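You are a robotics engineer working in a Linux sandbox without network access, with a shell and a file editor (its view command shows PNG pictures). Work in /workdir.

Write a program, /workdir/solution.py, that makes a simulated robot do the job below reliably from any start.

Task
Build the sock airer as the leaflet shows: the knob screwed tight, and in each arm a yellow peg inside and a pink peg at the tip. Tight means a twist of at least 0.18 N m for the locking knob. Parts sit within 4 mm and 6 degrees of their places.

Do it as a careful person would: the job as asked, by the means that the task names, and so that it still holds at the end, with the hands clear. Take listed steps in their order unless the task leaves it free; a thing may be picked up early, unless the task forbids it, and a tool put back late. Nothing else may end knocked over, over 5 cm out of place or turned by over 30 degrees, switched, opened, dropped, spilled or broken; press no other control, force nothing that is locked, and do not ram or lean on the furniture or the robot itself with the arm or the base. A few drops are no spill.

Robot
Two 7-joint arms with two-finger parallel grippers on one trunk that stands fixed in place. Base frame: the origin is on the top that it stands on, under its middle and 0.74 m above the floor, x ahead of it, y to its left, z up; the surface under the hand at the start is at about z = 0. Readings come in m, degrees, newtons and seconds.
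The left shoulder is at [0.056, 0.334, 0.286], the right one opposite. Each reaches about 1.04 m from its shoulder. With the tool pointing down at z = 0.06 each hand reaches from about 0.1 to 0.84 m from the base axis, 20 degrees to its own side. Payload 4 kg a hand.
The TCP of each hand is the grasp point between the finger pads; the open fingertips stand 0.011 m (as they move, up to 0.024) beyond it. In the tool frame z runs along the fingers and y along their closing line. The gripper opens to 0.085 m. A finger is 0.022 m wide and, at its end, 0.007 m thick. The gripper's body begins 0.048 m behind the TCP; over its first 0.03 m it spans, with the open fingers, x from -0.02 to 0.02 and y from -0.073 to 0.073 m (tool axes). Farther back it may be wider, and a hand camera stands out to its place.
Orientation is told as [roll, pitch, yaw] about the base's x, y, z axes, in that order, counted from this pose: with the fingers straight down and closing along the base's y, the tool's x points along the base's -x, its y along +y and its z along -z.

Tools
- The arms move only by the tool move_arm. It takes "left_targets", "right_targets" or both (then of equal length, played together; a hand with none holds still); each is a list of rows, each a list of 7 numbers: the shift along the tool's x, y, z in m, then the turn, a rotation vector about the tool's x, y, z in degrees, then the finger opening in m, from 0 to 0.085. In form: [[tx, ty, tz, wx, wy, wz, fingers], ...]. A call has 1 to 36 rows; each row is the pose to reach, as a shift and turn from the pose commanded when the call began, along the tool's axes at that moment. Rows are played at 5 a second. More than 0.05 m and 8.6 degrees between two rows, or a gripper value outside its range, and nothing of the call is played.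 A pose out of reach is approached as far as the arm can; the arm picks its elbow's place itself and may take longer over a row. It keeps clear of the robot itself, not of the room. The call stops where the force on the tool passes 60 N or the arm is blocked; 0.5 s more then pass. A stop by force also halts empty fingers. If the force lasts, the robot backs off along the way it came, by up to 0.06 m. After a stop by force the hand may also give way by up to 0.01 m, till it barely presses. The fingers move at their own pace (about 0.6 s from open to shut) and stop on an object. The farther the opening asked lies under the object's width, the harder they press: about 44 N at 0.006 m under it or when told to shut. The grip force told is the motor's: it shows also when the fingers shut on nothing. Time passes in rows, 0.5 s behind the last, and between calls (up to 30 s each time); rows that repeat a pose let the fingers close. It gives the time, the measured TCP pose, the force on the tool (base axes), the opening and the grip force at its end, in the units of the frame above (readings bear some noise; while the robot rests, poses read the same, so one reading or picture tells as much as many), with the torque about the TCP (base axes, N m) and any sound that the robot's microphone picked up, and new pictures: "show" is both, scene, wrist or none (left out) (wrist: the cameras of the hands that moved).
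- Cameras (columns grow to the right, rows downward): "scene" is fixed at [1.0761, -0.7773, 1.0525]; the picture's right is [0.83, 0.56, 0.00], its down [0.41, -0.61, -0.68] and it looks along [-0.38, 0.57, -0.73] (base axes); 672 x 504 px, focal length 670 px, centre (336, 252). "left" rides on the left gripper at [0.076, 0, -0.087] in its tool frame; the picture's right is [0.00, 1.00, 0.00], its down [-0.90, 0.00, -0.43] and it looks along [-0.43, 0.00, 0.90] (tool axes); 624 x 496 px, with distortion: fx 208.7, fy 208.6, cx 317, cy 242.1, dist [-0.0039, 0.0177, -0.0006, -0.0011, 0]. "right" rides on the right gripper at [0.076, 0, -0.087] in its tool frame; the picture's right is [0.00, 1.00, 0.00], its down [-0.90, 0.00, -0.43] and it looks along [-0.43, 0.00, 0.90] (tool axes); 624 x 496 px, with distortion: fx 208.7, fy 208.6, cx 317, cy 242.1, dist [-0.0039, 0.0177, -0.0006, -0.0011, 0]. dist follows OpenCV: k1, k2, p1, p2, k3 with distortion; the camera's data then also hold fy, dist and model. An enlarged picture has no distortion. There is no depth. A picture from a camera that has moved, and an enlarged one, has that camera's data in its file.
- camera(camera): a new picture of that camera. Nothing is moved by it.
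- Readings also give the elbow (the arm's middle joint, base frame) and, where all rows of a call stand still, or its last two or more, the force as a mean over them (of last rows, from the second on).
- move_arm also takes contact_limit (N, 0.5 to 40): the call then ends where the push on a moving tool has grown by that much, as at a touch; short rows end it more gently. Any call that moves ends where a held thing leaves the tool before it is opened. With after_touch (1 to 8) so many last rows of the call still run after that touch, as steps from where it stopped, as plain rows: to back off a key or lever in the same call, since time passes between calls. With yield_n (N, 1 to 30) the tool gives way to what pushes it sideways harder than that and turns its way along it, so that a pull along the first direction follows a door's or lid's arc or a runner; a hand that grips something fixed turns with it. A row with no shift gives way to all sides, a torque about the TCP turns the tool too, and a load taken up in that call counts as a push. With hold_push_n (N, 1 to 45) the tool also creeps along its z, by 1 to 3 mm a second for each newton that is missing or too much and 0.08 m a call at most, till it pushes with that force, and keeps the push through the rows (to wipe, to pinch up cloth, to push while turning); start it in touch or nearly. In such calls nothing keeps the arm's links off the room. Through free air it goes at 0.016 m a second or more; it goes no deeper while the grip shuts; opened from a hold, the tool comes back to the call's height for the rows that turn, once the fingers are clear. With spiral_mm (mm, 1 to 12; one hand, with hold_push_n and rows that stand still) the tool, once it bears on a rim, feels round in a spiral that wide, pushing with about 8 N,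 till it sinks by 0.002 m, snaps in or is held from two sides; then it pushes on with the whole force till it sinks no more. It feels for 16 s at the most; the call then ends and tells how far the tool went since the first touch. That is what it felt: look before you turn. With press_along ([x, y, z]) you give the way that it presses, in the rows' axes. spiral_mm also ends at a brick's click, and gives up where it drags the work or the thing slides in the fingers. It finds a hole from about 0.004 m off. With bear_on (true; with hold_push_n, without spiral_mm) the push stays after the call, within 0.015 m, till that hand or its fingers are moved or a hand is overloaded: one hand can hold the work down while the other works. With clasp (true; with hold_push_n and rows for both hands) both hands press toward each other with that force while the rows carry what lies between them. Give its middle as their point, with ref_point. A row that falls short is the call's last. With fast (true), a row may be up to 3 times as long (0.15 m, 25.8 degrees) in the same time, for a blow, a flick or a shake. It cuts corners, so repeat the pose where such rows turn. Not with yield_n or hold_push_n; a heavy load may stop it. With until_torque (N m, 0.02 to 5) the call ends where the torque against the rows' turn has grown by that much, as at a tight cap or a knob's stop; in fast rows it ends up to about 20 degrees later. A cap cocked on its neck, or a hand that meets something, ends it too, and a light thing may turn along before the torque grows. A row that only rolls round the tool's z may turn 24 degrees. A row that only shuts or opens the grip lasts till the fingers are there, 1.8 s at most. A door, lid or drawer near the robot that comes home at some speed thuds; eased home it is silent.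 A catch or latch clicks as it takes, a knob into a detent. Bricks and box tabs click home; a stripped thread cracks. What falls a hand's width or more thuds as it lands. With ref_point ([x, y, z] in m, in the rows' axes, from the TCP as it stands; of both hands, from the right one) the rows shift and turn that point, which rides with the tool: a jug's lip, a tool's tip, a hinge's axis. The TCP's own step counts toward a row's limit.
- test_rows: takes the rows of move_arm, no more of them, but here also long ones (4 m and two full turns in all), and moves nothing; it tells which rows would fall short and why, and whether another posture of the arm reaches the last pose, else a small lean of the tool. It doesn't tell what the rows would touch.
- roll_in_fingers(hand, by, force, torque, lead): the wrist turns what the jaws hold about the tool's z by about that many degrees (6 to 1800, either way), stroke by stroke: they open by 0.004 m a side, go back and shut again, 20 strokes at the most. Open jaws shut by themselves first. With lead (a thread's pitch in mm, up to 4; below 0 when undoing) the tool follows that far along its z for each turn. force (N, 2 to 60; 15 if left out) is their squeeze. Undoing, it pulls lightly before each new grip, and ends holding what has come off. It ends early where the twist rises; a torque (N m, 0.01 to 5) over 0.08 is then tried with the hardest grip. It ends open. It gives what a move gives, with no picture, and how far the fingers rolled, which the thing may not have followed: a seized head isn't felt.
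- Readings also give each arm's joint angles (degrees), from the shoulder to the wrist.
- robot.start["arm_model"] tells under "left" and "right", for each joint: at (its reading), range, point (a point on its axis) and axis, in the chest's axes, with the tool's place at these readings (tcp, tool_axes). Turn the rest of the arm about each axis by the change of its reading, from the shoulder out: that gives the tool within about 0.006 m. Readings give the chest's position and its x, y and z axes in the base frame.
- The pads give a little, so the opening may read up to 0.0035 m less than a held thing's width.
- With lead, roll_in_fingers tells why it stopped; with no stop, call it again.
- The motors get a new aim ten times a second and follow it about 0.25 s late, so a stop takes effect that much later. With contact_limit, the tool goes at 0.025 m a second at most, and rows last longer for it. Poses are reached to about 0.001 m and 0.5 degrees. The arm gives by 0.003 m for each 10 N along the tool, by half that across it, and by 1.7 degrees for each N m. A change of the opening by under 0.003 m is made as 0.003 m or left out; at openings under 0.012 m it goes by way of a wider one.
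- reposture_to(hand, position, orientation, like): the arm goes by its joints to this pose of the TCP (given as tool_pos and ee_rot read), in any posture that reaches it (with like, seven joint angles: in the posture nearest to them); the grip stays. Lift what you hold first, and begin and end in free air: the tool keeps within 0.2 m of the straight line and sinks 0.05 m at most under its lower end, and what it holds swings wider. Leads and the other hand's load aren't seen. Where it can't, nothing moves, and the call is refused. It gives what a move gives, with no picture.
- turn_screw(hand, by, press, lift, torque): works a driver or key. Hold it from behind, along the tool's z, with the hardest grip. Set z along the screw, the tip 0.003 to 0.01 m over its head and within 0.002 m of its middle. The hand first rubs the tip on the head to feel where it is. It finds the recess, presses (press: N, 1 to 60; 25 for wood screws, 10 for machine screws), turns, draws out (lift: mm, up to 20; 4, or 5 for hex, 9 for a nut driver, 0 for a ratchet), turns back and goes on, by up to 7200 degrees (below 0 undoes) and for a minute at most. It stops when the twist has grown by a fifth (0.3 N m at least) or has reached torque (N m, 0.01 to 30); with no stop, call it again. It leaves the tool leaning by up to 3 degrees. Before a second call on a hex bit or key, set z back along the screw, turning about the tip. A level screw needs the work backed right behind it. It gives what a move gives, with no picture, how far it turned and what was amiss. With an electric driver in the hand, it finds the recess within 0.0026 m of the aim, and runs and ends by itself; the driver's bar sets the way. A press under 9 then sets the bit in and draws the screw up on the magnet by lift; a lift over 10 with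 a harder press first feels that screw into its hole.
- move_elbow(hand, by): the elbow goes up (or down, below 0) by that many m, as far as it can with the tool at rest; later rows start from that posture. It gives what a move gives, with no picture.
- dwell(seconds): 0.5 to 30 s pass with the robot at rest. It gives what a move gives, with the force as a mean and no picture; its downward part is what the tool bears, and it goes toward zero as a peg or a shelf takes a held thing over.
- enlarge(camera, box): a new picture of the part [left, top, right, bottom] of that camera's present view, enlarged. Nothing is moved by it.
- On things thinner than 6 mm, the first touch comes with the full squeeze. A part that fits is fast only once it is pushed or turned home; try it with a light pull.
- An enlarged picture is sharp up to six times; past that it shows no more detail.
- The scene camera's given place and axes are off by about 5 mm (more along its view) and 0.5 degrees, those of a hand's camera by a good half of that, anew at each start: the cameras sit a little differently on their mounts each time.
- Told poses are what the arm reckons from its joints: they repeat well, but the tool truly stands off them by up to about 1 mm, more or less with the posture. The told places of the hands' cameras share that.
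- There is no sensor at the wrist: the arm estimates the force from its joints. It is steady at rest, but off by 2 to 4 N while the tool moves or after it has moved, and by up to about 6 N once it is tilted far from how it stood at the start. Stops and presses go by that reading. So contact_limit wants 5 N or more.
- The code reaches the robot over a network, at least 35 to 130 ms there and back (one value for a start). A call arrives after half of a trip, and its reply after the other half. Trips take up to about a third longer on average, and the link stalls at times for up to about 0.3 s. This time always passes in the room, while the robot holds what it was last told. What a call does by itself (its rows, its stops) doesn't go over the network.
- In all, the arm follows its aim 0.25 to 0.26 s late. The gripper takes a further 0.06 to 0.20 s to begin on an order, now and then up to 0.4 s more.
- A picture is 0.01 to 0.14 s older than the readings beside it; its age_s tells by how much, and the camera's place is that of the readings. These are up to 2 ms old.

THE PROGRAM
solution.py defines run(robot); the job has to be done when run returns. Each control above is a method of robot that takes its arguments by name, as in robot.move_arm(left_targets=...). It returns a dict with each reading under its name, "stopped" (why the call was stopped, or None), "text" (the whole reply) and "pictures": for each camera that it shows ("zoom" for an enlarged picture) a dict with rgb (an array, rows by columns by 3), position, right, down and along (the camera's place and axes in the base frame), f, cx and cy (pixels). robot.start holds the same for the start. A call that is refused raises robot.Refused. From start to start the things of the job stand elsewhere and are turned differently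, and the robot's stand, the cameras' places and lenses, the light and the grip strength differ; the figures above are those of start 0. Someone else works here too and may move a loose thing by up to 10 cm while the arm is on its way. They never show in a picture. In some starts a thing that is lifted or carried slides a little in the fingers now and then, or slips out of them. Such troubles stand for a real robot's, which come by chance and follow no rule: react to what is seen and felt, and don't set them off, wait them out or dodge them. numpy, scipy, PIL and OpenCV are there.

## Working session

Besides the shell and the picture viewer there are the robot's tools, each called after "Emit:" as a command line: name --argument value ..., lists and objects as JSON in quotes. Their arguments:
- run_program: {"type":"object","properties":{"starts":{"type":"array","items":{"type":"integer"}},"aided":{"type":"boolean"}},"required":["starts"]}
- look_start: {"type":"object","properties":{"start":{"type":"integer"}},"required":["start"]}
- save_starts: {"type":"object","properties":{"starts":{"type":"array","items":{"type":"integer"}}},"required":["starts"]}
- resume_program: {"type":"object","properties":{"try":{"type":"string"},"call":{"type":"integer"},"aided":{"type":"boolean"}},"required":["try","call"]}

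Start 0 reads:
time: 0.0
left_tool_pos: [0.4527, 0.3012, 0.3305]
left_ee_rot: [-0.1, 0.0, 0.0]
left_wrist_force: [-0.3, 0.1, 0.0]
left_moment: [-0.02, -0.04, -0.01]
left_opening: 0.0851
left_grasp_force: 0.0
left_joint angles: [-44.8, 28.0, -76.2, 87.6, 27.1, 85.7, 148.1]
left_elbow: [0.1889, 0.472, 0.6601]
right_tool_pos: [0.4551, -0.0644, 0.2612]
right_ee_rot: [0.0, 0.0, 0.0]
right_wrist_force: [0.0, 0.0, -0.1]
right_moment: [-0.01, -0.01, 0.01]
right_opening: 0.0851
right_grasp_force: 0.0
right_joint angles: [19.4, 26.8, -22.5, 82.4, 10.4, 72.9, 137.3]
right_elbow: [0.2389, -0.2729, 0.662]
chest position: [0.0001, 0.0, 0.2858]
chest axes: [[1.0, -0.0004, 0.0], [0.0004, 1.0, 0.0], [0.0, 0.0, 1.0]]
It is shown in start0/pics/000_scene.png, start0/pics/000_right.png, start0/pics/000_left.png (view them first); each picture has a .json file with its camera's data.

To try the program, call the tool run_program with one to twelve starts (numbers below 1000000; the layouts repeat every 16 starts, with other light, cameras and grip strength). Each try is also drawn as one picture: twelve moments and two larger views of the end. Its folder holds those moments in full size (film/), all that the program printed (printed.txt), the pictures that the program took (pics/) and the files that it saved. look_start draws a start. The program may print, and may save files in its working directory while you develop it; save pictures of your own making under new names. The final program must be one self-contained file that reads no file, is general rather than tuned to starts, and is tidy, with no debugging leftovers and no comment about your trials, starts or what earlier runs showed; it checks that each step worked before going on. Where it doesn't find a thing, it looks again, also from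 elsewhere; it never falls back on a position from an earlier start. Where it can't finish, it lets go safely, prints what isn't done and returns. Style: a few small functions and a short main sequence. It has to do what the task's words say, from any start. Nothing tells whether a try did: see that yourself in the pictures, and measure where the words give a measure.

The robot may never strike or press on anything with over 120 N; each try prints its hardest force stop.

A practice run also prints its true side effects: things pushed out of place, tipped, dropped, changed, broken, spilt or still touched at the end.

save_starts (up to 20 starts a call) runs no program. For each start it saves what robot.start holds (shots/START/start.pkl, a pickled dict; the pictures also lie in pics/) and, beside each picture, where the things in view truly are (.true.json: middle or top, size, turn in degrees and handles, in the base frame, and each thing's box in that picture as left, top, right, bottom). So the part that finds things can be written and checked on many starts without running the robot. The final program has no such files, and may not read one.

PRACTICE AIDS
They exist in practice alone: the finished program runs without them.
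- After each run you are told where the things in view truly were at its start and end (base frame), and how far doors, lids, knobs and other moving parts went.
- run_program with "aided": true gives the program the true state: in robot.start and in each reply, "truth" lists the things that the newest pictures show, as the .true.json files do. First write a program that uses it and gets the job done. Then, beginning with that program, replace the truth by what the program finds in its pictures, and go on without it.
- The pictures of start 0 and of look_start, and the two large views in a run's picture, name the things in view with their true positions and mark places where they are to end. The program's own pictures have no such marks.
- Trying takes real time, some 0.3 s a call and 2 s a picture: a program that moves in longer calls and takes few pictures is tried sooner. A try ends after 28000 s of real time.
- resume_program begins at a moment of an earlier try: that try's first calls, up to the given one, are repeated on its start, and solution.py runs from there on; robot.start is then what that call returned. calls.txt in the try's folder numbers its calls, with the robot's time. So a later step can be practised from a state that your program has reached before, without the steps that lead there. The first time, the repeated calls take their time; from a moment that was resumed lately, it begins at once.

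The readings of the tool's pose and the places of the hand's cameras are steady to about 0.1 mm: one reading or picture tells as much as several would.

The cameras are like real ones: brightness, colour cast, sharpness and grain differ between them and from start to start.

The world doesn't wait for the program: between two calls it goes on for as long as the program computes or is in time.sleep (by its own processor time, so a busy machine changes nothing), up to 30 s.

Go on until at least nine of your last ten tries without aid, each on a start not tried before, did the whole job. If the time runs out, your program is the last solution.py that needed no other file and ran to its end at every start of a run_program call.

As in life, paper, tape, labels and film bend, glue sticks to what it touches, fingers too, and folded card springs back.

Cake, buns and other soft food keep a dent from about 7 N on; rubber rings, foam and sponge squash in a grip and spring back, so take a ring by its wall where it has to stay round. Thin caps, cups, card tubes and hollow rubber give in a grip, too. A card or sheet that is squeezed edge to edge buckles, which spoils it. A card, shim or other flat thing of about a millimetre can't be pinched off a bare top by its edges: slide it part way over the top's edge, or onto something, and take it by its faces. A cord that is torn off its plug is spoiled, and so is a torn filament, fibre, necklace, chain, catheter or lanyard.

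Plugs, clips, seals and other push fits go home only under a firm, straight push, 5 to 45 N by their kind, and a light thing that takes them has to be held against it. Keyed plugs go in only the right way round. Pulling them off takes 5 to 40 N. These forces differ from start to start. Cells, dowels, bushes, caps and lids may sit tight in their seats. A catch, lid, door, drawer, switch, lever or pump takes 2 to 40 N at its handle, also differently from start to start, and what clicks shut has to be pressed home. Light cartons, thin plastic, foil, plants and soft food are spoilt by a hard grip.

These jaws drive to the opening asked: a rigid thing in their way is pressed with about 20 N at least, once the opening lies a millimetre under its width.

```bash
cd /workdir; ls -laR . | head -50; cat start0/pics/*.json; nproc; free -g; python3 -c "import cv2, scipy, numpy; print(cv2.__version__, scipy.__version__, numpy.__version__)"; pip list 2>/dev/null
```

```text
.:
total 16
drwxr-xr-x  4 agent agent 4096 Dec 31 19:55 .
drwxr-xr-x 22 root  root  4096 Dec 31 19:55 ..
drwxr-xr-x  2 agent agent 4096 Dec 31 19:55 pics
drwxr-xr-x  3 agent agent 4096 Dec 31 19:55 start0

./pics:
total 8
drwxr-xr-x 2 agent agent 4096 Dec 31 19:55 .
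drwxr-xr-x 4 agent agent 4096 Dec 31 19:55 ..

./start0:
total 12
drwxr-xr-x 3 agent agent 4096 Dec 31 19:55 .
drwxr-xr-x 4 agent agent 4096 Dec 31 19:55 ..
drwxr-xr-x 2 agent agent 4096 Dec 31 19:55 pics

./start0/pics:
total 1496
drwxr-xr-x 2 agent agent   4096 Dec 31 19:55 .
drwxr-xr-x 3 agent agent   4096 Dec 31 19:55 ..
-rw-r--r-- 1 agent agent    275 Jan  1  1970 000_left.json
-rw-r--r-- 1 agent agent 464758 Jan  1  1970 000_left.png
-rw-r--r-- 1 agent agent    276 Jan  1  1970 000_right.json
-rw-r--r-- 1 agent agent 451298 Jan  1  1970 000_right.png
-rw-r--r-- 1 agent agent    197 Jan  1  1970 000_scene.json
-rw-r--r-- 1 agent agent 587002 Jan  1  1970 000_scene.png
{"position": [0.3766, 0.3014, 0.4158], "right": [0.0009, 1.0, 0.0007], "down": [0.9025, -0.0011, 0.4307], "along": [0.4307, 0.0002, -0.9025], "f": 208.7, "cx": 317.0, "cy": 242.1, "fy": 208.6, "dist": [-0.0039, 0.0177, -0.0006, -0.0011, 0], "model": "radial", "age_s": 0.046}{"position": [0.3788, -0.0645, 0.3477], "right": [0.0006, 1.0, 0.0016], "down": [0.9031, -0.0013, 0.4296], "along": [0.4296, 0.0012, -0.9031], "f": 208.7, "cx": 317.0, "cy": 242.1, "fy": 208.6, "dist": [-0.0039, 0.0177, -0.0006, -0.0011, 0], "model": "radial", "age_s": 0.032}{"position": [1.0761, -0.7773, 1.0525], "right": [0.8305, 0.557, 0.0], "down": [0.4069, -0.6067, -0.6829], "along": [-0.3803, 0.5672, -0.7305], "f": 670.4, "cx": 336.0, "cy": 252.0, "age_s": 0.101}2
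               total        used        free      shared  buff/cache   available
Mem:               3           0           3           0           0           3
Swap:              0           0           0
4.12.0 1.16.1 2.3.5
```

View /workdir/start0/pics/000_scene.png

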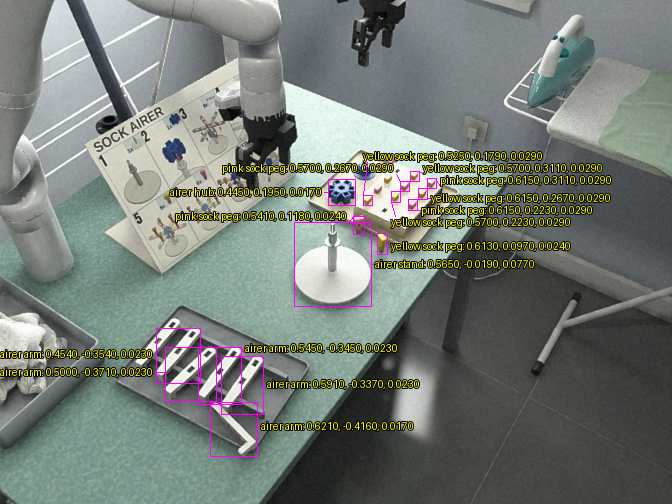

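View /workdir/start0/pics/000_right.png

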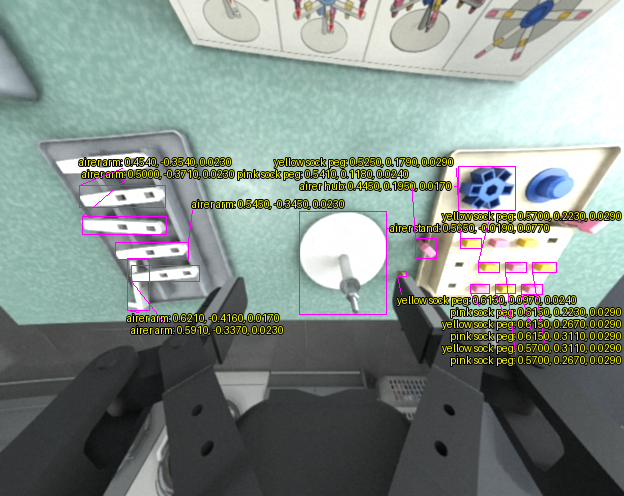

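View /workdir/start0/pics/000_left.png

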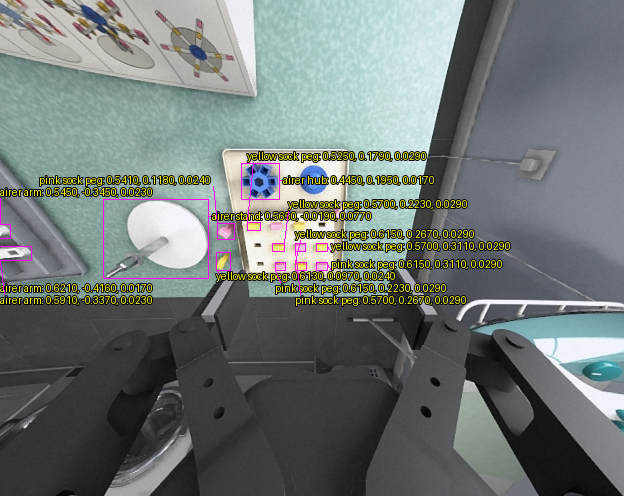

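Emit:
save_starts --starts '[0,1,2,3,4,5,6,7,8,9,10,11,12,13,14,15]'

```text
shots/0: start.pkl, pics/000_scene.true.json, pics/000_right.true.json, pics/000_left.true.json
shots/1: start.pkl, pics/000_scene.true.json, pics/000_right.true.json, pics/000_left.true.json
shots/2: start.pkl, pics/000_scene.true.json, pics/000_right.true.json, pics/000_left.true.json
shots/3: start.pkl, pics/000_scene.true.json, pics/000_right.true.json, pics/000_left.true.json
shots/4: start.pkl, pics/000_scene.true.json, pics/000_right.true.json, pics/000_left.true.json
shots/5: start.pkl, pics/000_scene.true.json, pics/000_right.true.json, pics/000_left.true.json
shots/6: start.pkl, pics/000_scene.true.json, pics/000_right.true.json, pics/000_left.true.json
shots/7: start.pkl, pics/000_scene.true.json, pics/000_right.true.json, pics/000_left.true.json
shots/8: start.pkl, pics/000_scene.true.json, pics/000_right.true.json, pics/000_left.true.json
start 9: the simulator could not run this start; take another
shots/10: start.pkl, pics/000_scene.true.json, pics/000_right.true.json, pics/000_left.true.json
shots/11: start.pkl, pics/000_scene.true.json, pics/000_right.true.json, pics/000_left.true.json
shots/12: start.pkl, pics/000_scene.true.json, pics/000_right.true.json, pics/000_left.true.json
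shots/13: start.pkl, pics/000_scene.true.json, pics/000_right.true.json, pics/000_left.true.json
shots/14: start.pkl, pics/000_scene.true.json, pics/000_right.true.json, pics/000_left.true.json
shots/15: start.pkl, pics/000_scene.true.json, pics/000_right.true.json, pics/000_left.true.json
```

```bash
cd /workdir; ls shots/0 shots/0/pics; python3 -c "
import json,pickle
d=json.load(open('shots/0/pics/000_scene.true.json'))
print(type(d))
for t in (d if isinstance(d,list) else d.items()): print(t)
s=pickle.load(open('shots/0/start.pkl','rb'))
for k,v in s.items():
    if k!='pictures': print(k,':',v)
for k,v in s['pictures'].items(): print(k,{a:(b if a!='rgb' else b.shape) for a,b in v.items()})
"
```

```text
shots/0:
pics
start.pkl

shots/0/pics:
000_left.json
000_left.png
000_left.true.json
000_right.json
000_right.png
000_right.true.json
000_scene.json
000_scene.png
000_scene.true.json
<class 'dict'>
('time_s', 0.0)
('things', [{'name': 'airer stand', 'centre': [0.565, -0.019, 0.077], 'size': [0.16, 0.16, 0.154], 'yaw': -172.0, 'tilt': 0, 'foot_top_z': [0.0, 0.155], 'box': [294, 222, 371, 306]}, {'name': 'airer hub', 'centre': [0.445, 0.195, 0.017], 'size': [0.062, 0.061, 0.026], 'yaw': 90.0, 'tilt': 0, 'foot_top_z': [0.004, 0.03], 'box': [328, 179, 355, 205]}, {'name': 'airer arm', 'centre': [0.621, -0.416, 0.017], 'size': [0.113, 0.019, 0.031], 'yaw': 169.0, 'tilt': 88, 'foot_top_z': [0.003, 0.031], 'box': [210, 402, 257, 456]}, {'name': 'yellow sock peg', 'centre': [0.613, 0.097, 0.024], 'size': [0.021, 0.012, 0.048], 'yaw': 153.0, 'tilt': 0, 'foot_top_z': [0.0, 0.048], 'box': [377, 233, 387, 254]}, {'name': 'pink sock peg', 'centre': [0.615, 0.223, 0.029], 'size': [0.021, 0.012, 0.048], 'yaw': 90.0, 'tilt': 0, 'foot_top_z': [0.005, 0.053], 'box': [408, 199, 417,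 210]}, {'name': 'airer arm', 'centre': [0.591, -0.337, 0.023], 'size': [0.113, 0.019, 0.031], 'yaw': 96.0, 'tilt': 0, 'foot_top_z': [0.007, 0.038], 'box': [221, 356, 263, 414]}, {'name': 'yellow sock peg', 'centre': [0.615, 0.267, 0.029], 'size': [0.021, 0.012, 0.048], 'yaw': 90.0, 'tilt': 0, 'foot_top_z': [0.005, 0.053], 'box': [418, 188, 427, 199]}, {'name': 'pink sock peg', 'centre': [0.615, 0.311, 0.029], 'size': [0.021, 0.012, 0.048], 'yaw': 90.0, 'tilt': 0, 'foot_top_z': [0.005, 0.053], 'box': [427, 178, 436, 188]}, {'name': 'airer arm', 'centre': [0.545, -0.345, 0.023], 'size': [0.113, 0.019, 0.031], 'yaw': 96.0, 'tilt': 0, 'foot_top_z': [0.007, 0.038], 'box': [198, 347, 241, 404]}, {'name': 'yellow sock peg', 'centre': [0.57, 0.223, 0.029], 'size': [0.021, 0.012, 0.048], 'yaw': 90.0, 'tilt': 0, 'foot_top_z': [0.005, 0.053], 'box': [391, 191, 400, 202]}, {'name': 'pink sock peg', 'centre': [0.541, 0.118, 0.024], 'size': [0.021, 0.012, 0.048], 'yaw': -131.0, 'tilt': 0, 'foot_top_z': [0.0, 0.048], 'box': [353, 216, 364, 234]}, {'name': 'airer arm', 'centre': [0.5, -0.371, 0.023], 'size': [0.113, 0.019, 0.031], 'yaw': 87.0, 'tilt': 0, 'foot_top_z': [0.007, 0.038], 'box': [165, 347, 216, 401]}, {'name': 'yellow sock peg', 'centre': [0.57, 0.311, 0.029], 'size': [0.021, 0.012, 0.048], 'yaw': 90.0, 'tilt': 0, 'foot_top_z': [0.005, 0.053], 'box': [410, 171, 419, 181]}, {'name': 'pink sock peg', 'centre': [0.57, 0.267, 0.029], 'size': [0.021, 0.012, 0.048], 'yaw': 90.0, 'tilt': 0, 'foot_top_z': [0.005, 0.053], 'box': [400, 181, 409, 191]}, {'name': 'airer arm', 'centre': [0.454, -0.354, 0.023], 'size': [0.113, 0.019, 0.031], 'yaw': 96.0, 'tilt': 0, 'foot_top_z': [0.007, 0.038], 'box': [156, 328, 200, 383]}, {'name': 'yellow sock peg', 'centre': [0.525, 0.179, 0.029], 'size':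 [0.021, 0.012, 0.048], 'yaw': 90.0, 'tilt': 0, 'foot_top_z': [0.005, 0.053], 'box': [363, 195, 372, 205]}])
stopped : None
text : time: 0.0
left_tool_pos: [0.4527, 0.3012, 0.3305]
left_ee_rot: [-0.1, 0.0, 0.0]
left_wrist_force: [-0.3, 0.1, 0.0]
left_moment: [-0.02, -0.04, -0.01]
left_opening: 0.0851
left_grasp_force: 0.0
left_joint angles: [-44.8, 28.0, -76.2, 87.6, 27.1, 85.7, 148.1]
left_elbow: [0.1889, 0.472, 0.6601]
right_tool_pos: [0.4551, -0.0644, 0.2612]
right_ee_rot: [0.0, 0.0, 0.0]
right_wrist_force: [0.0, 0.0, -0.1]
right_moment: [-0.01, -0.01, 0.01]
right_opening: 0.0851
right_grasp_force: 0.0
right_joint angles: [19.4, 26.8, -22.5, 82.4, 10.4, 72.9, 137.3]
right_elbow: [0.2389, -0.2729, 0.662]
chest position: [0.0001, 0.0, 0.2858]
chest axes: [[1.0, -0.0004, 0.0], [0.0004, 1.0, 0.0], [0.0, 0.0, 1.0]]
time : 0.0
left_tool_pos : [0.4527, 0.3012, 0.3305]
left_ee_rot : [-0.1, 0.0, 0.0]
left_wrist_force : [-0.3, 0.1, 0.0]
left_moment : [-0.02, -0.04, -0.01]
left_opening : 0.0851
left_grasp_force : 0.0
left_joint angles : [-44.8, 28.0, -76.2, 87.6, 27.1, 85.7, 148.1]
left_elbow : [0.1889, 0.472, 0.6601]
right_tool_pos : [0.4551, -0.0644, 0.2612]
right_ee_rot : [0.0, 0.0, 0.0]
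right_wrist_force : [0.0, 0.0, -0.1]
right_moment : [-0.01, -0.01, 0.01]
right_opening : 0.0851
right_grasp_force : 0.0
right_joint angles : [19.4, 26.8, -22.5, 82.4, 10.4, 72.9, 137.3]
right_elbow : [0.2389, -0.2729, 0.662]
chest position : [0.0001, 0.0, 0.2858]
chest axes : [[1.0, -0.0004, 0.0], [0.0004, 1.0, 0.0], [0.0, 0.0, 1.0]]
arm_model : {'left': {'at': [-44.8, 27.95, -76.22, 87.58, 27.12, 85.67, 148.13], 'range': [[-175.0, 175.0], [-126.0, 126.0], [-175.0, 175.0], [2.0, 145.0], [-175.0, 175.0], [-117.0, 117.0], [-175.0, 175.0]], 'point': [[0.06, 0.33, -0.1283], [0.0562, 0.3338, 0.0], [0.1217, 0.4078, 0.1859], [0.1889, 0.4724, 0.3746], [0.3626, 0.3577, 0.362], [0.4522, 0.3018, 0.3542], [0.4522, 0.3014, 0.1867]], 'axis': [[0.0, 0.0, -1.0], [-0.7047, 0.7095, 0.0], [0.3326, 0.3303, 0.8833], [0.4409, 0.7735, -0.4553], [0.847, -0.5264, -0.0742], [0.5278, 0.8494, -0.0008], [0.0008, -0.0014, -1.0]], 'slides': [False, False, False, False, False, False, False], 'tcp': [0.4524, 0.3012, 0.0447], 'tool_axes': [[-1.0, -0.0002, -0.0008], [-0.0002, 1.0, -0.0014], [0.0008, -0.0014, -1.0]]}, 'right': {'at': [19.37, 26.81, -22.49, 82.39, 10.38, 72.86, 137.27], 'range': [[-175.0, 175.0], [-126.0, 126.0], [-175.0, 175.0], [2.0, 145.0], [-175.0, 175.0], [-117.0, 117.0], [-175.0, 175.0]], 'point': [[0.06, -0.33, -0.1283], [0.0618, -0.3351, 0.0], [0.1534, -0.3096, 0.1878], [0.2389, -0.2733, 0.3767], [0.3812, -0.1333, 0.3163], [0.4554, -0.0644, 0.2851], [0.4552, -0.0643, 0.1176]], 'axis': [[0.0, 0.0, 1.0], [-0.3317, 0.9434, 0.0], [-0.4255, -0.1496, -0.8925], [-0.6285, 0.7584, 0.1725], [-0.7017, -0.6486, 0.2949], [-0.6787, 0.7344, 0.0003], [0.0004, 0.0, 1.0]], 'slides': [False, False, False, False, False, False, False], 'tcp': [0.4552, -0.0643, -0.0244], 'tool_axes': [[-1.0, -0.0003, 0.0004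], [-0.0003, 1.0, 0.0], [-0.0004, 0.0, -1.0]]}}
scene {'position': array([ 1.0761, -0.7773,  1.0525]), 'right': array([0.8305, 0.557 , 0.    ]), 'down': array([ 0.4069, -0.6067, -0.6829]), 'along': array([-0.3803,  0.5672, -0.7305]), 'f': 670.4, 'cx': 336.0, 'cy': 252.0, 'age_s': 0.101, 'rgb': (504, 672, 3)}
right {'position': array([ 0.3788, -0.0645,  0.3477]), 'right': array([6.0e-04, 1.0e+00, 1.6e-03]), 'down': array([ 0.9031, -0.0013,  0.4296]), 'along': array([ 0.4296,  0.0012, -0.9031]), 'f': 208.7, 'cx': 317.0, 'cy': 242.1, 'fy': 208.6, 'dist': array([-0.0039,  0.0177, -0.0006, -0.0011,  0.    ]), 'model': 'radial', 'age_s': 0.032, 'rgb': (496, 624, 3)}
left {'position': array([0.3766, 0.3014, 0.4158]), 'right': array([9.e-04, 1.e+00, 7.e-04]), 'down': array([ 0.9025, -0.0011,  0.4307]), 'along': array([ 4.307e-01,  2.000e-04, -9.025e-01]), 'f': 208.7, 'cx': 317.0, 'cy': 242.1, 'fy': 208.6, 'dist': array([-0.0039,  0.0177, -0.0006, -0.0011,  0.    ]), 'model': 'radial', 'age_s': 0.046, 'rgb': (496, 624, 3)}
```

View /workdir/shots/0/pics/000_scene.png

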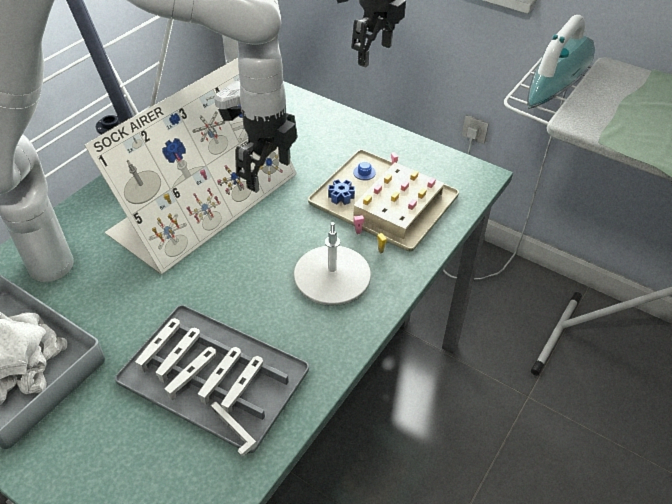

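```bash
cd /workdir; mkdir -p tmp; python3 -c "
import cv2,numpy as np
S=[1,2,3,4,5,6,7,8,10,11,12,13,14,15]
for k in range(0,14,6):
    ims=[cv2.imread(f'shots/{s}/pics/000_scene.png') for s in S[k:k+6]]
    for im,s in zip(ims,S[k:k+6]): cv2.putText(im,str(s),(10,30),0,1,(0,0,255),2)
    while len(ims)<6: ims.append(np.zeros_like(ims[0]))
    cv2.imwrite(f'tmp/m{k//6}.png',np.vstack([np.hstack(ims[:3]),np.hstack(ims[3:])]))
import json
for s in [0]+S:
    seen={}
    for c in ['scene','left','right']:
        for t in json.load(open(f'shots/{s}/pics/000_{c}.true.json'))['things']:
            seen[(t['name'],tuple(t['centre']))]=t
    print('---',s)
    for k in sorted(seen): 
        t=seen[k]
        if 'peg' in t['name'] and t['centre'][2]==0.029 and t['tilt']==0: continue
        print(t['name'],t['centre'],t['size'],t['yaw'],t['tilt'],t['foot_top_z'], {a:b for a,b in t.items() if a not in ('name','centre','size','yaw','tilt','foot_top_z','box')})
"
```

```text
--- 0
airer arm [0.454, -0.354, 0.023] [0.113, 0.019, 0.031] 96.0 0 [0.007, 0.038] {}
airer arm [0.5, -0.371, 0.023] [0.113, 0.019, 0.031] 87.0 0 [0.007, 0.038] {}
airer arm [0.545, -0.345, 0.023] [0.113, 0.019, 0.031] 96.0 0 [0.007, 0.038] {}
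airer arm [0.591, -0.337, 0.023] [0.113, 0.019, 0.031] 96.0 0 [0.007, 0.038] {}
airer arm [0.621, -0.416, 0.017] [0.113, 0.019, 0.031] 169.0 88 [0.003, 0.031] {}
airer hub [0.445, 0.195, 0.017] [0.062, 0.061, 0.026] 90.0 0 [0.004, 0.03] {}
airer stand [0.565, -0.019, 0.077] [0.16, 0.16, 0.154] -172.0 0 [0.0, 0.155] {}
pink sock peg [0.541, 0.118, 0.024] [0.021, 0.012, 0.048] -131.0 0 [0.0, 0.048] {}
yellow sock peg [0.613, 0.097, 0.024] [0.021, 0.012, 0.048] 153.0 0 [0.0, 0.048] {}
--- 1
airer arm [0.403, -0.33, 0.023] [0.113, 0.019, 0.031] 90.0 0 [0.007, 0.038] {}
airer arm [0.449, -0.33, 0.023] [0.113, 0.019, 0.031] 90.0 0 [0.007, 0.038] {}
airer arm [0.495, -0.33, 0.023] [0.113, 0.019, 0.031] 90.0 0 [0.007, 0.038] {}
airer arm [0.541, -0.33, 0.023] [0.113, 0.019, 0.031] 90.0 0 [0.007, 0.038] {}
airer arm [0.591, -0.427, 0.008] [0.113, 0.019, 0.031] -99.0 14 [-0.02, 0.037] {}
airer hub [0.404, 0.17, 0.017] [0.062, 0.061, 0.026] 92.0 0 [0.004, 0.03] {}
airer stand [0.499, -0.079, 0.077] [0.16, 0.16, 0.154] 110.0 0 [0.0, 0.155] {}
pink sock peg [0.417, 0.099, 0.024] [0.021, 0.012, 0.048] -114.0 0 [0.0, 0.048] {}
yellow sock peg [0.502, 0.124, 0.019] [0.021, 0.012, 0.048] -74.0 112 [0.0, 0.038] {}
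yellow sock peg [0.557, 0.097, 0.024] [0.021, 0.012, 0.048] -137.0 0 [0.0, 0.048] {}
--- 2
airer arm [0.461, -0.385, 0.023] [0.113, 0.019, 0.031] 90.0 0 [0.007, 0.038] {}
airer arm [0.507, -0.385, 0.023] [0.113, 0.019, 0.031] 90.0 0 [0.007, 0.038] {}
airer arm [0.553, -0.385, 0.023] [0.113, 0.019, 0.031] 90.0 0 [0.007, 0.038] {}
airer arm [0.615, -0.44, 0.02] [0.113, 0.019, 0.031] 82.0 5 [0.0, 0.041] {}
airer arm [0.656, -0.304, 0.02] [0.113, 0.019, 0.031] -107.0 5 [0.0, 0.041] {}
airer hub [0.445, 0.145, 0.017] [0.062, 0.061, 0.026] 90.0 0 [0.004, 0.03] {}
airer stand [0.582, -0.104, 0.077] [0.16, 0.16, 0.154] -117.0 0 [0.0, 0.155] {}
pink sock peg [0.575, 0.373, 0.024] [0.021, 0.012, 0.048] 160.0 0 [0.0, 0.048] {}
--- 3
airer arm [0.445, -0.326, 0.023] [0.113, 0.019, 0.031] 92.0 0 [0.007, 0.038] {}
airer arm [0.491, -0.324, 0.023] [0.113, 0.019, 0.031] 92.0 0 [0.007, 0.038] {}
airer arm [0.537, -0.322, 0.023] [0.113, 0.019, 0.031] 92.0 0 [0.007, 0.038] {}
airer arm [0.583, -0.32, 0.023] [0.113, 0.019, 0.031] 92.0 0 [0.007, 0.038] {}
airer arm [0.636, -0.382, 0.015] [0.113, 0.019, 0.031] -93.0 12 [-0.012, 0.043] {}
airer hub [0.445, 0.195, 0.017] [0.062, 0.061, 0.026] 90.0 0 [0.004, 0.03] {}
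airer stand [0.544, -0.061, 0.077] [0.16, 0.16, 0.154] -42.0 0 [0.0, 0.155] {}
pink sock peg [0.578, 0.1, 0.024] [0.021, 0.012, 0.048] -88.0 0 [0.0, 0.048] {}
yellow sock peg [0.53, 0.095, 0.024] [0.021, 0.012, 0.048] -159.0 0 [0.0, 0.048] {}
--- 4
airer arm [0.405, -0.371, 0.023] [0.113, 0.019, 0.031] 94.0 0 [0.007, 0.038] {}
airer arm [0.451, -0.368, 0.023] [0.113, 0.019, 0.031] 94.0 0 [0.007, 0.038] {}
airer arm [0.496, -0.365, 0.023] [0.113, 0.019, 0.031] 94.0 0 [0.007, 0.038] {}
airer arm [0.542, -0.362, 0.023] [0.113, 0.019, 0.031] 94.0 0 [0.007, 0.038] {}
airer arm [0.588, -0.358, 0.023] [0.113, 0.019, 0.031] 94.0 0 [0.007, 0.038] {}
airer hub [0.395, 0.195, 0.017] [0.062, 0.061, 0.026] 90.0 0 [0.004, 0.03] {}
airer stand [0.5, -0.073, 0.077] [0.16, 0.16, 0.154] -46.0 0 [0.0, 0.155] {}
pink sock peg [0.429, 0.422, 0.024] [0.021, 0.012, 0.048] -180.0 0 [0.0, 0.048] {}
yellow sock peg [0.495, 0.411, 0.024] [0.021, 0.012, 0.048] -108.0 0 [0.0, 0.048] {}
--- 5
airer arm [0.446, -0.377, 0.023] [0.113, 0.019, 0.031] 84.0 0 [0.007, 0.038] {}
airer arm [0.482, -0.443, 0.02] [0.113, 0.019, 0.031] 96.0 5 [0.0, 0.04] {}
airer arm [0.537, -0.387, 0.023] [0.113, 0.019, 0.031] 84.0 0 [0.007, 0.038] {}
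airer arm [0.583, -0.393, 0.023] [0.113, 0.019, 0.031] 84.0 0 [0.007, 0.038] {}
airer arm [0.629, -0.398, 0.023] [0.113, 0.019, 0.031] 84.0 0 [0.007, 0.038] {}
airer hub [0.445, 0.145, 0.017] [0.062, 0.061, 0.026] 90.0 0 [0.004, 0.03] {}
airer stand [0.473, -0.14, 0.077] [0.16, 0.16, 0.154] -24.0 0 [0.0, 0.155] {}
pink sock peg [0.61, 0.322, 0.024] [0.021, 0.012, 0.048] 33.0 0 [0.0, 0.048] {}
yellow sock peg [0.53, 0.093, 0.028] [0.021, 0.012, 0.048] 169.0 0 [0.004, 0.052] {}
--- 6
airer arm [0.456, -0.322, 0.023] [0.113, 0.019, 0.031] 96.0 0 [0.007, 0.038] {}
airer arm [0.495, -0.298, 0.023] [0.113, 0.019, 0.031] -90.0 0 [0.007, 0.038] {}
airer arm [0.547, -0.312, 0.023] [0.113, 0.019, 0.031] 96.0 0 [0.007, 0.038] {}
airer arm [0.617, -0.404, 0.008] [0.113, 0.019, 0.031] -85.0 14 [-0.02, 0.036] {}
airer arm [0.638, -0.302, 0.023] [0.113, 0.019, 0.031] 96.0 0 [0.007, 0.038] {}
airer hub [0.445, 0.195, 0.017] [0.062, 0.061, 0.026] 90.0 0 [0.004, 0.03] {}
airer stand [0.488, -0.054, 0.077] [0.16, 0.16, 0.154] -13.0 0 [0.0, 0.155] {}
yellow sock peg [0.561, 0.084, 0.024] [0.021, 0.012, 0.048] 119.0 0 [0.0, 0.048] {}
yellow sock peg [0.613, 0.119, 0.024] [0.021, 0.012, 0.048] 126.0 0 [0.0, 0.048] {}
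--- 7
airer arm [0.57, -0.175, 0.017] [0.113, 0.019, 0.031] -128.0 103 [0.004, 0.03] {}
airer arm [0.622, -0.26, 0.023] [0.113, 0.019, 0.031] 143.0 0 [0.007, 0.038] {}
airer arm [0.677, -0.186, 0.023] [0.113, 0.019, 0.031] 143.0 0 [0.007, 0.038] {}
airer arm [0.705, -0.149, 0.023] [0.113, 0.019, 0.031] 143.0 0 [0.007, 0.038] {}
airer arm [0.732, -0.113, 0.023] [0.113, 0.019, 0.031] 143.0 0 [0.007, 0.038] {}
airer hub [0.212, 0.134, 0.017] [0.062, 0.061, 0.026] 135.0 0 [0.004, 0.03] {}
airer stand [0.403, -0.011, 0.077] [0.16, 0.16, 0.154] -164.0 0 [0.0, 0.155] {}
pink sock peg [0.317, 0.165, 0.028] [0.021, 0.012, 0.048] 153.0 0 [0.004, 0.052] {}
yellow sock peg [0.204, 0.346, 0.028] [0.021, 0.012, 0.048] -156.0 0 [0.004, 0.052] {}
yellow sock peg [0.308, 0.119, 0.024] [0.021, 0.012, 0.048] -47.0 0 [0.0, 0.048] {}
--- 8
airer arm [0.61, -0.273, 0.023] [0.113, 0.019, 0.031] 135.0 0 [0.007, 0.038] {}
airer arm [0.622, -0.123, 0.01] [0.113, 0.019, 0.031] -116.0 34 [-0.014, 0.034] {}
airer arm [0.643, -0.241, 0.023] [0.113, 0.019, 0.031] 135.0 0 [0.007, 0.038] {}
airer arm [0.694, -0.231, 0.023] [0.113, 0.019, 0.031] 136.0 3 [0.004, 0.041] {}
airer arm [0.72, -0.163, 0.01] [0.113, 0.019, 0.031] 45.0 11 [-0.017, 0.036] {}
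airer hub [0.212, 0.134, 0.017] [0.062, 0.061, 0.026] 135.0 0 [0.004, 0.03] {}
airer stand [0.441, -0.004, 0.077] [0.16, 0.16, 0.154] -121.0 0 [0.0, 0.155] {}
pink sock peg [0.338, 0.188, 0.028] [0.021, 0.012, 0.048] -140.0 0 [0.004, 0.052] {}
yellow sock peg [0.187, 0.32, 0.028] [0.021, 0.012, 0.048] -79.0 5 [0.003, 0.053] {}
yellow sock peg [0.303, 0.084, 0.024] [0.021, 0.012, 0.048] 87.0 0 [0.0, 0.048] {}
yellow sock peg [0.374, 0.162, 0.024] [0.021, 0.012, 0.048] 153.0 0 [0.0, 0.048] {}
--- 10
airer arm [0.457, -0.382, 0.023] [0.113, 0.019, 0.031] 99.0 0 [0.007, 0.038] {}
airer arm [0.503, -0.374, 0.023] [0.113, 0.019, 0.031] 99.0 0 [0.007, 0.038] {}
airer arm [0.52, -0.299, 0.02] [0.113, 0.019, 0.031] -171.0 180 [0.004, 0.035] {}
airer arm [0.594, -0.359, 0.023] [0.113, 0.019, 0.031] 99.0 0 [0.007, 0.038] {}
airer arm [0.639, -0.352, 0.023] [0.113, 0.019, 0.031] 99.0 0 [0.007, 0.038] {}
airer hub [0.445, 0.195, 0.017] [0.062, 0.061, 0.026] 90.0 0 [0.004, 0.03] {}
airer stand [0.506, -0.084, 0.077] [0.16, 0.16, 0.154] 21.0 0 [0.0, 0.155] {}
pink sock peg [0.567, 0.088, 0.024] [0.021, 0.012, 0.048] 124.0 0 [0.0, 0.048] {}
--- 11
airer arm [0.445, -0.422, 0.023] [0.113, 0.019, 0.031] 96.0 0 [0.007, 0.038] {}
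airer arm [0.49, -0.418, 0.023] [0.113, 0.019, 0.031] 96.0 0 [0.007, 0.038] {}
airer arm [0.542, -0.442, 0.023] [0.113, 0.019, 0.031] -70.0 0 [0.007, 0.038] {}
airer arm [0.557, -0.312, 0.008] [0.113, 0.019, 0.031] -19.0 13 [-0.017, 0.034] {}
airer arm [0.628, -0.403, 0.023] [0.113, 0.019, 0.031] 96.0 0 [0.007, 0.038] {}
airer hub [0.445, 0.145, 0.017] [0.062, 0.061, 0.026] 90.0 0 [0.004, 0.03] {}
airer stand [0.52, -0.084, 0.077] [0.16, 0.16, 0.154] -84.0 0 [0.0, 0.155] {}
yellow sock peg [0.489, 0.026, 0.005] [0.021, 0.012, 0.048] 176.0 85 [-0.003, 0.013] {}
--- 12
airer arm [0.455, -0.392, 0.023] [0.113, 0.019, 0.031] 99.0 0 [0.007, 0.038] {}
airer arm [0.502, -0.254, 0.01] [0.113, 0.019, 0.031] 4.0 90 [0.0, 0.019] {}
airer arm [0.546, -0.377, 0.023] [0.113, 0.019, 0.031] 99.0 0 [0.007, 0.038] {}
airer arm [0.591, -0.37, 0.023] [0.113, 0.019, 0.031] 99.0 0 [0.007, 0.038] {}
airer arm [0.636, -0.363, 0.023] [0.113, 0.019, 0.031] 99.0 0 [0.007, 0.038] {}
airer hub [0.452, 0.119, 0.017] [0.062, 0.061, 0.026] -126.0 0 [0.004, 0.03] {}
airer stand [0.505, -0.126, 0.077] [0.16, 0.16, 0.154] 137.0 0 [0.0, 0.155] {}
pink sock peg [0.607, 0.372, 0.024] [0.021, 0.012, 0.048] -70.0 0 [0.0, 0.048] {}
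yellow sock peg [0.523, 0.096, 0.028] [0.021, 0.012, 0.048] 121.0 5 [0.003, 0.053] {}
yellow sock peg [0.556, 0.369, 0.024] [0.021, 0.012, 0.048] -77.0 0 [0.0, 0.048] {}
--- 13
airer arm [0.592, -0.228, 0.023] [0.113, 0.019, 0.031] 130.0 0 [0.007, 0.038] {}
airer arm [0.627, -0.198, 0.023] [0.113, 0.019, 0.031] 130.0 0 [0.007, 0.038] {}
airer arm [0.661, -0.014, 0.01] [0.113, 0.019, 0.031] 30.0 90 [0.0, 0.019] {}
airer arm [0.662, -0.168, 0.023] [0.113, 0.019, 0.031] 130.0 0 [0.007, 0.038] {}
airer arm [0.741, -0.129, 0.022] [0.113, 0.019, 0.031] -58.0 3 [0.004, 0.041] {}
airer hub [0.147, 0.392, 0.013] [0.062, 0.061, 0.026] 161.0 0 [0.0, 0.026] {}
airer stand [0.409, -0.019, 0.077] [0.16, 0.16, 0.154] 15.0 0 [0.0, 0.155] {}
pink sock peg [0.378, 0.156, 0.024] [0.021, 0.012, 0.048] -167.0 0 [0.0, 0.048] {}
yellow sock peg [0.305, 0.093, 0.024] [0.021, 0.012, 0.048] -172.0 0 [0.0, 0.048] {}
--- 14
airer arm [0.617, -0.258, 0.023] [0.113, 0.019, 0.031] 133.0 0 [0.007, 0.038] {}
airer arm [0.65, -0.226, 0.023] [0.113, 0.019, 0.031] 133.0 0 [0.007, 0.038] {}
airer arm [0.684, -0.195, 0.023] [0.113, 0.019, 0.031] 133.0 0 [0.007, 0.038] {}
airer arm [0.718, -0.164, 0.023] [0.113, 0.019, 0.031] 133.0 0 [0.007, 0.038] {}
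airer arm [0.751, -0.132, 0.023] [0.113, 0.019, 0.031] 133.0 0 [0.007, 0.038] {}
airer hub [0.156, 0.4, 0.013] [0.062, 0.061, 0.026] -153.0 0 [0.0, 0.026] {}
airer stand [0.478, 0.037, 0.077] [0.16, 0.16, 0.154] 107.0 0 [0.0, 0.155] {}
pink sock peg [0.334, 0.15, 0.024] [0.021, 0.012, 0.048] 119.0 0 [0.0, 0.048] {}
yellow sock peg [0.27, 0.143, 0.028] [0.021, 0.012, 0.048] 101.0 0 [0.004, 0.052] {}
yellow sock peg [0.373, 0.187, 0.024] [0.021, 0.012, 0.048] 80.0 0 [0.0, 0.048] {}
--- 15
airer arm [0.456, -0.394, 0.023] [0.113, 0.019, 0.031] 103.0 0 [0.007, 0.038] {}
airer arm [0.501, -0.384, 0.023] [0.113, 0.019, 0.031] 103.0 0 [0.007, 0.038] {}
airer arm [0.545, -0.374, 0.023] [0.113, 0.019, 0.031] 103.0 0 [0.007, 0.038] {}
airer arm [0.601, -0.387, 0.023] [0.113, 0.019, 0.031] -80.0 3 [0.004, 0.041] {}
airer arm [0.635, -0.354, 0.023] [0.113, 0.019, 0.031] 103.0 0 [0.007, 0.038] {}
airer hub [0.449, 0.121, 0.017] [0.062, 0.061, 0.026] 111.0 0 [0.004, 0.03] {}
airer stand [0.457, -0.045, 0.077] [0.16, 0.16, 0.154] -16.0 0 [0.0, 0.155] {}
pink sock peg [0.607, 0.355, 0.024] [0.021, 0.012, 0.048] -39.0 0 [0.0, 0.048] {}
yellow sock peg [0.548, 0.322, 0.024] [0.021, 0.012, 0.048] 24.0 0 [0.0, 0.048] {}
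```

View /workdir/tmp/m0.png

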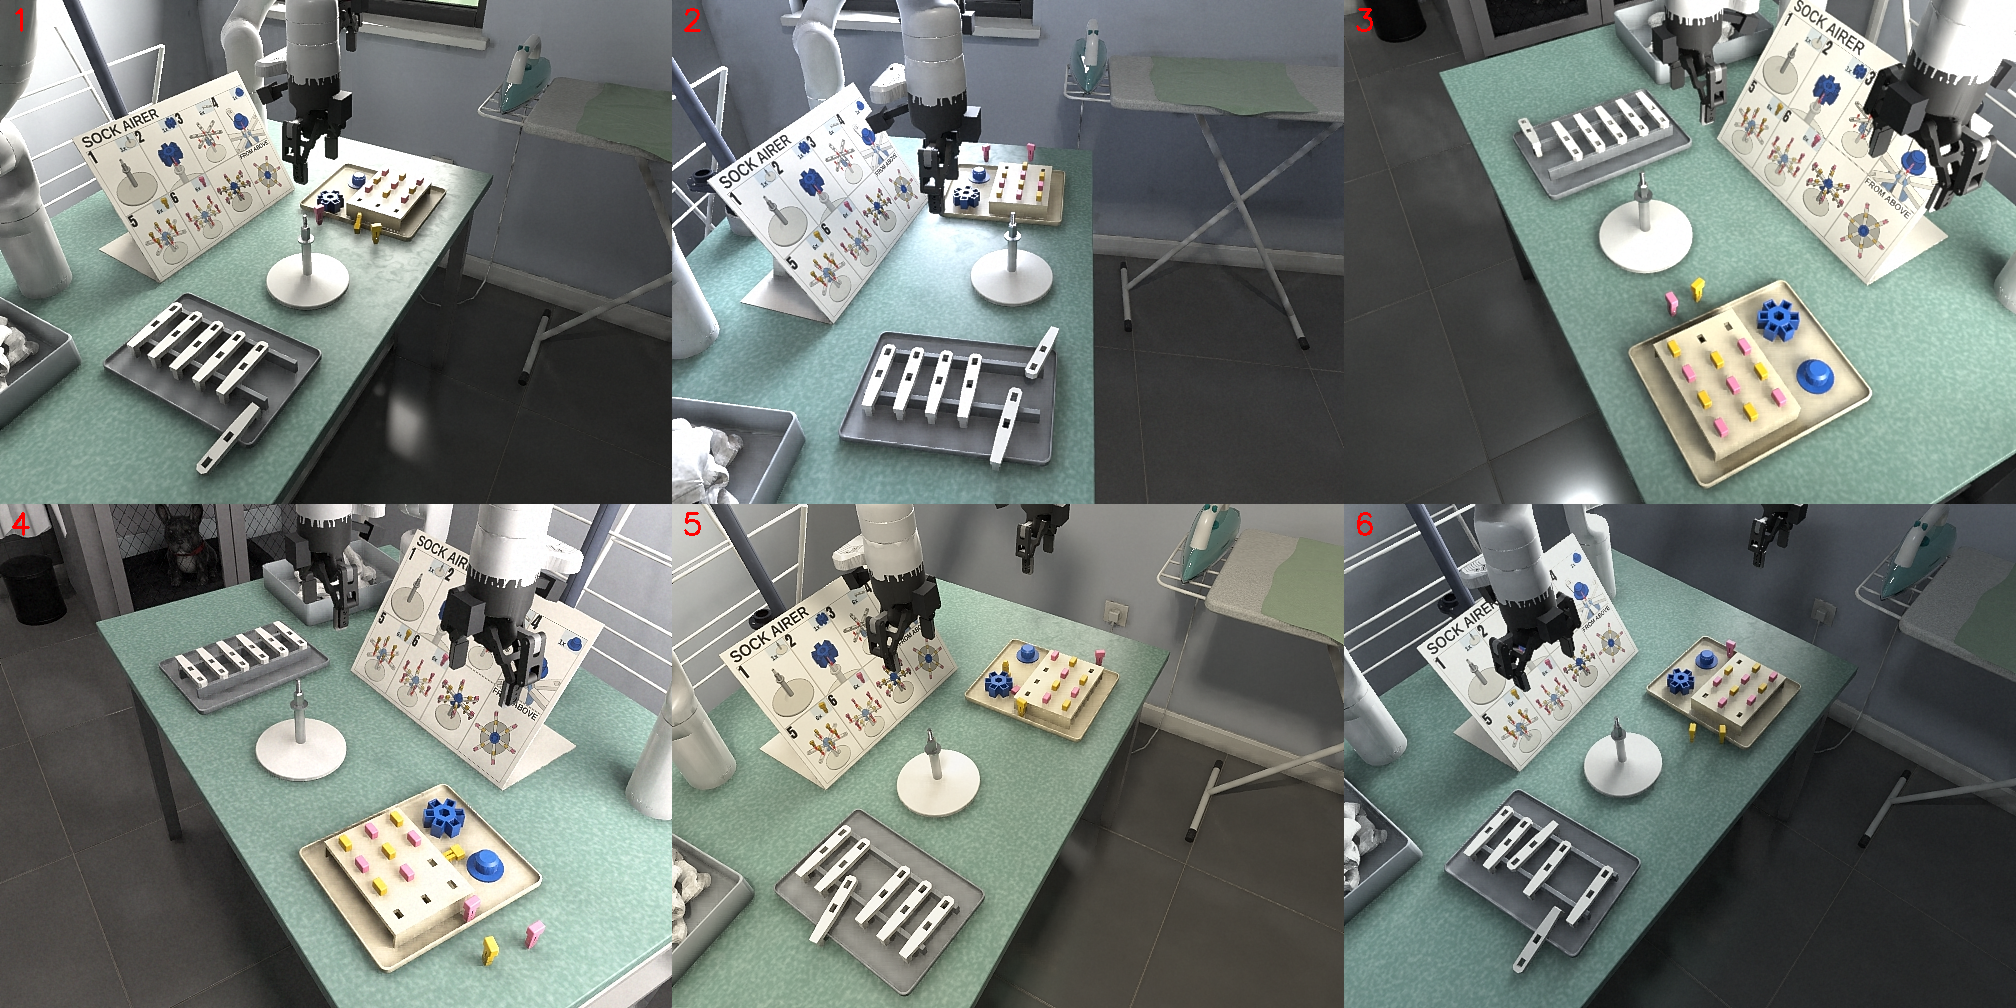

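View /workdir/tmp/m1.png

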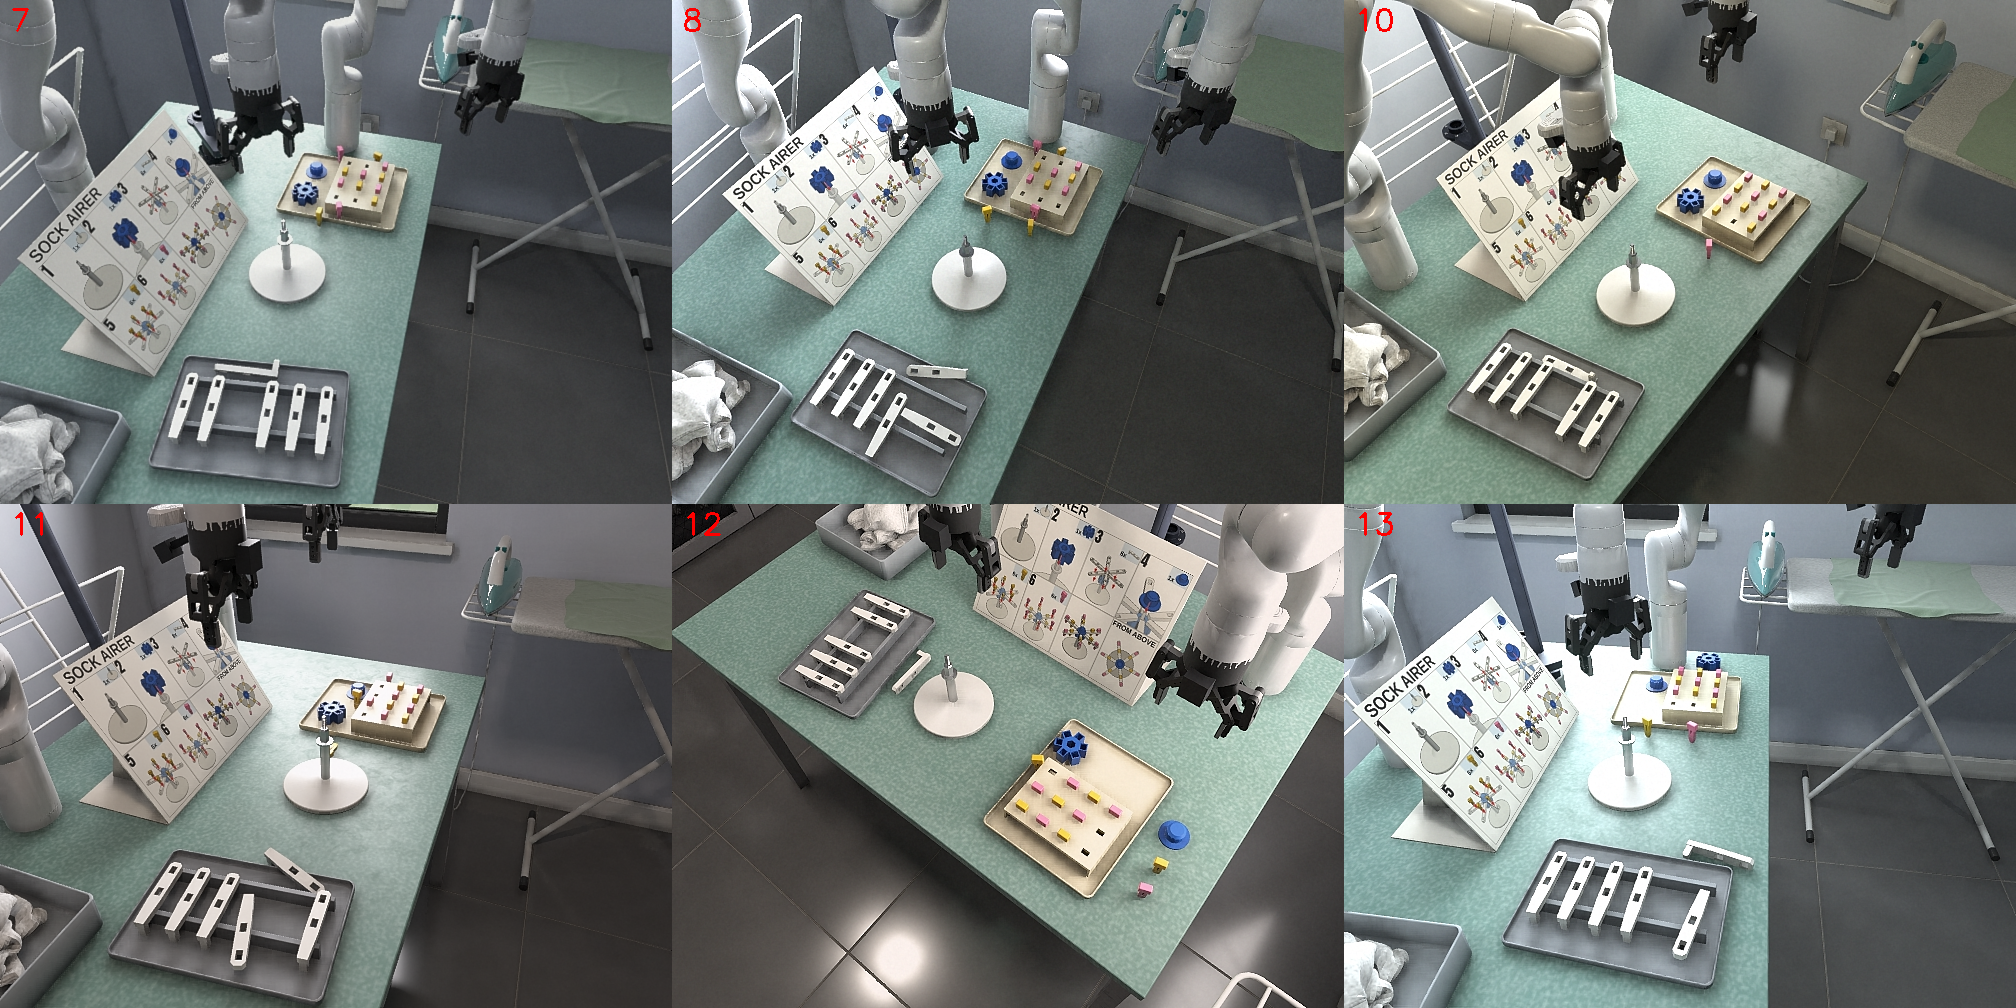

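```bash
cd /workdir; cat > solution.py <<'E'
import cv2, numpy as np
def run(robot):
    print(robot.start.keys())
    for t in robot.start.get('truth',[]): print(t)
    def z(name,cam,box):
        r=robot.enlarge(camera=cam,box=box)
        p=r['pictures']['zoom']
        print(name,{k:(v if k!='rgb' else v.shape) for k,v in p.items()})
    z('leaf','scene',[300,0,560,200])
    z('leaf2','scene',[310,60,550,240])
    z('leaf3','scene',[320,0,440,90])
    z('leaf4','scene',[410,10,530,100])
    z('leaf5','scene',[300,60,420,150])
    z('leaf6','scene',[380,100,500,190])
    z('stand','scene',[220,140,340,240])
    z('hub','scene',[340,210,460,300])
    z('arm','scene',[190,130,300,210])
    z('peg','scene',[430,300,540,400])
E
```

```text
(no output)
```

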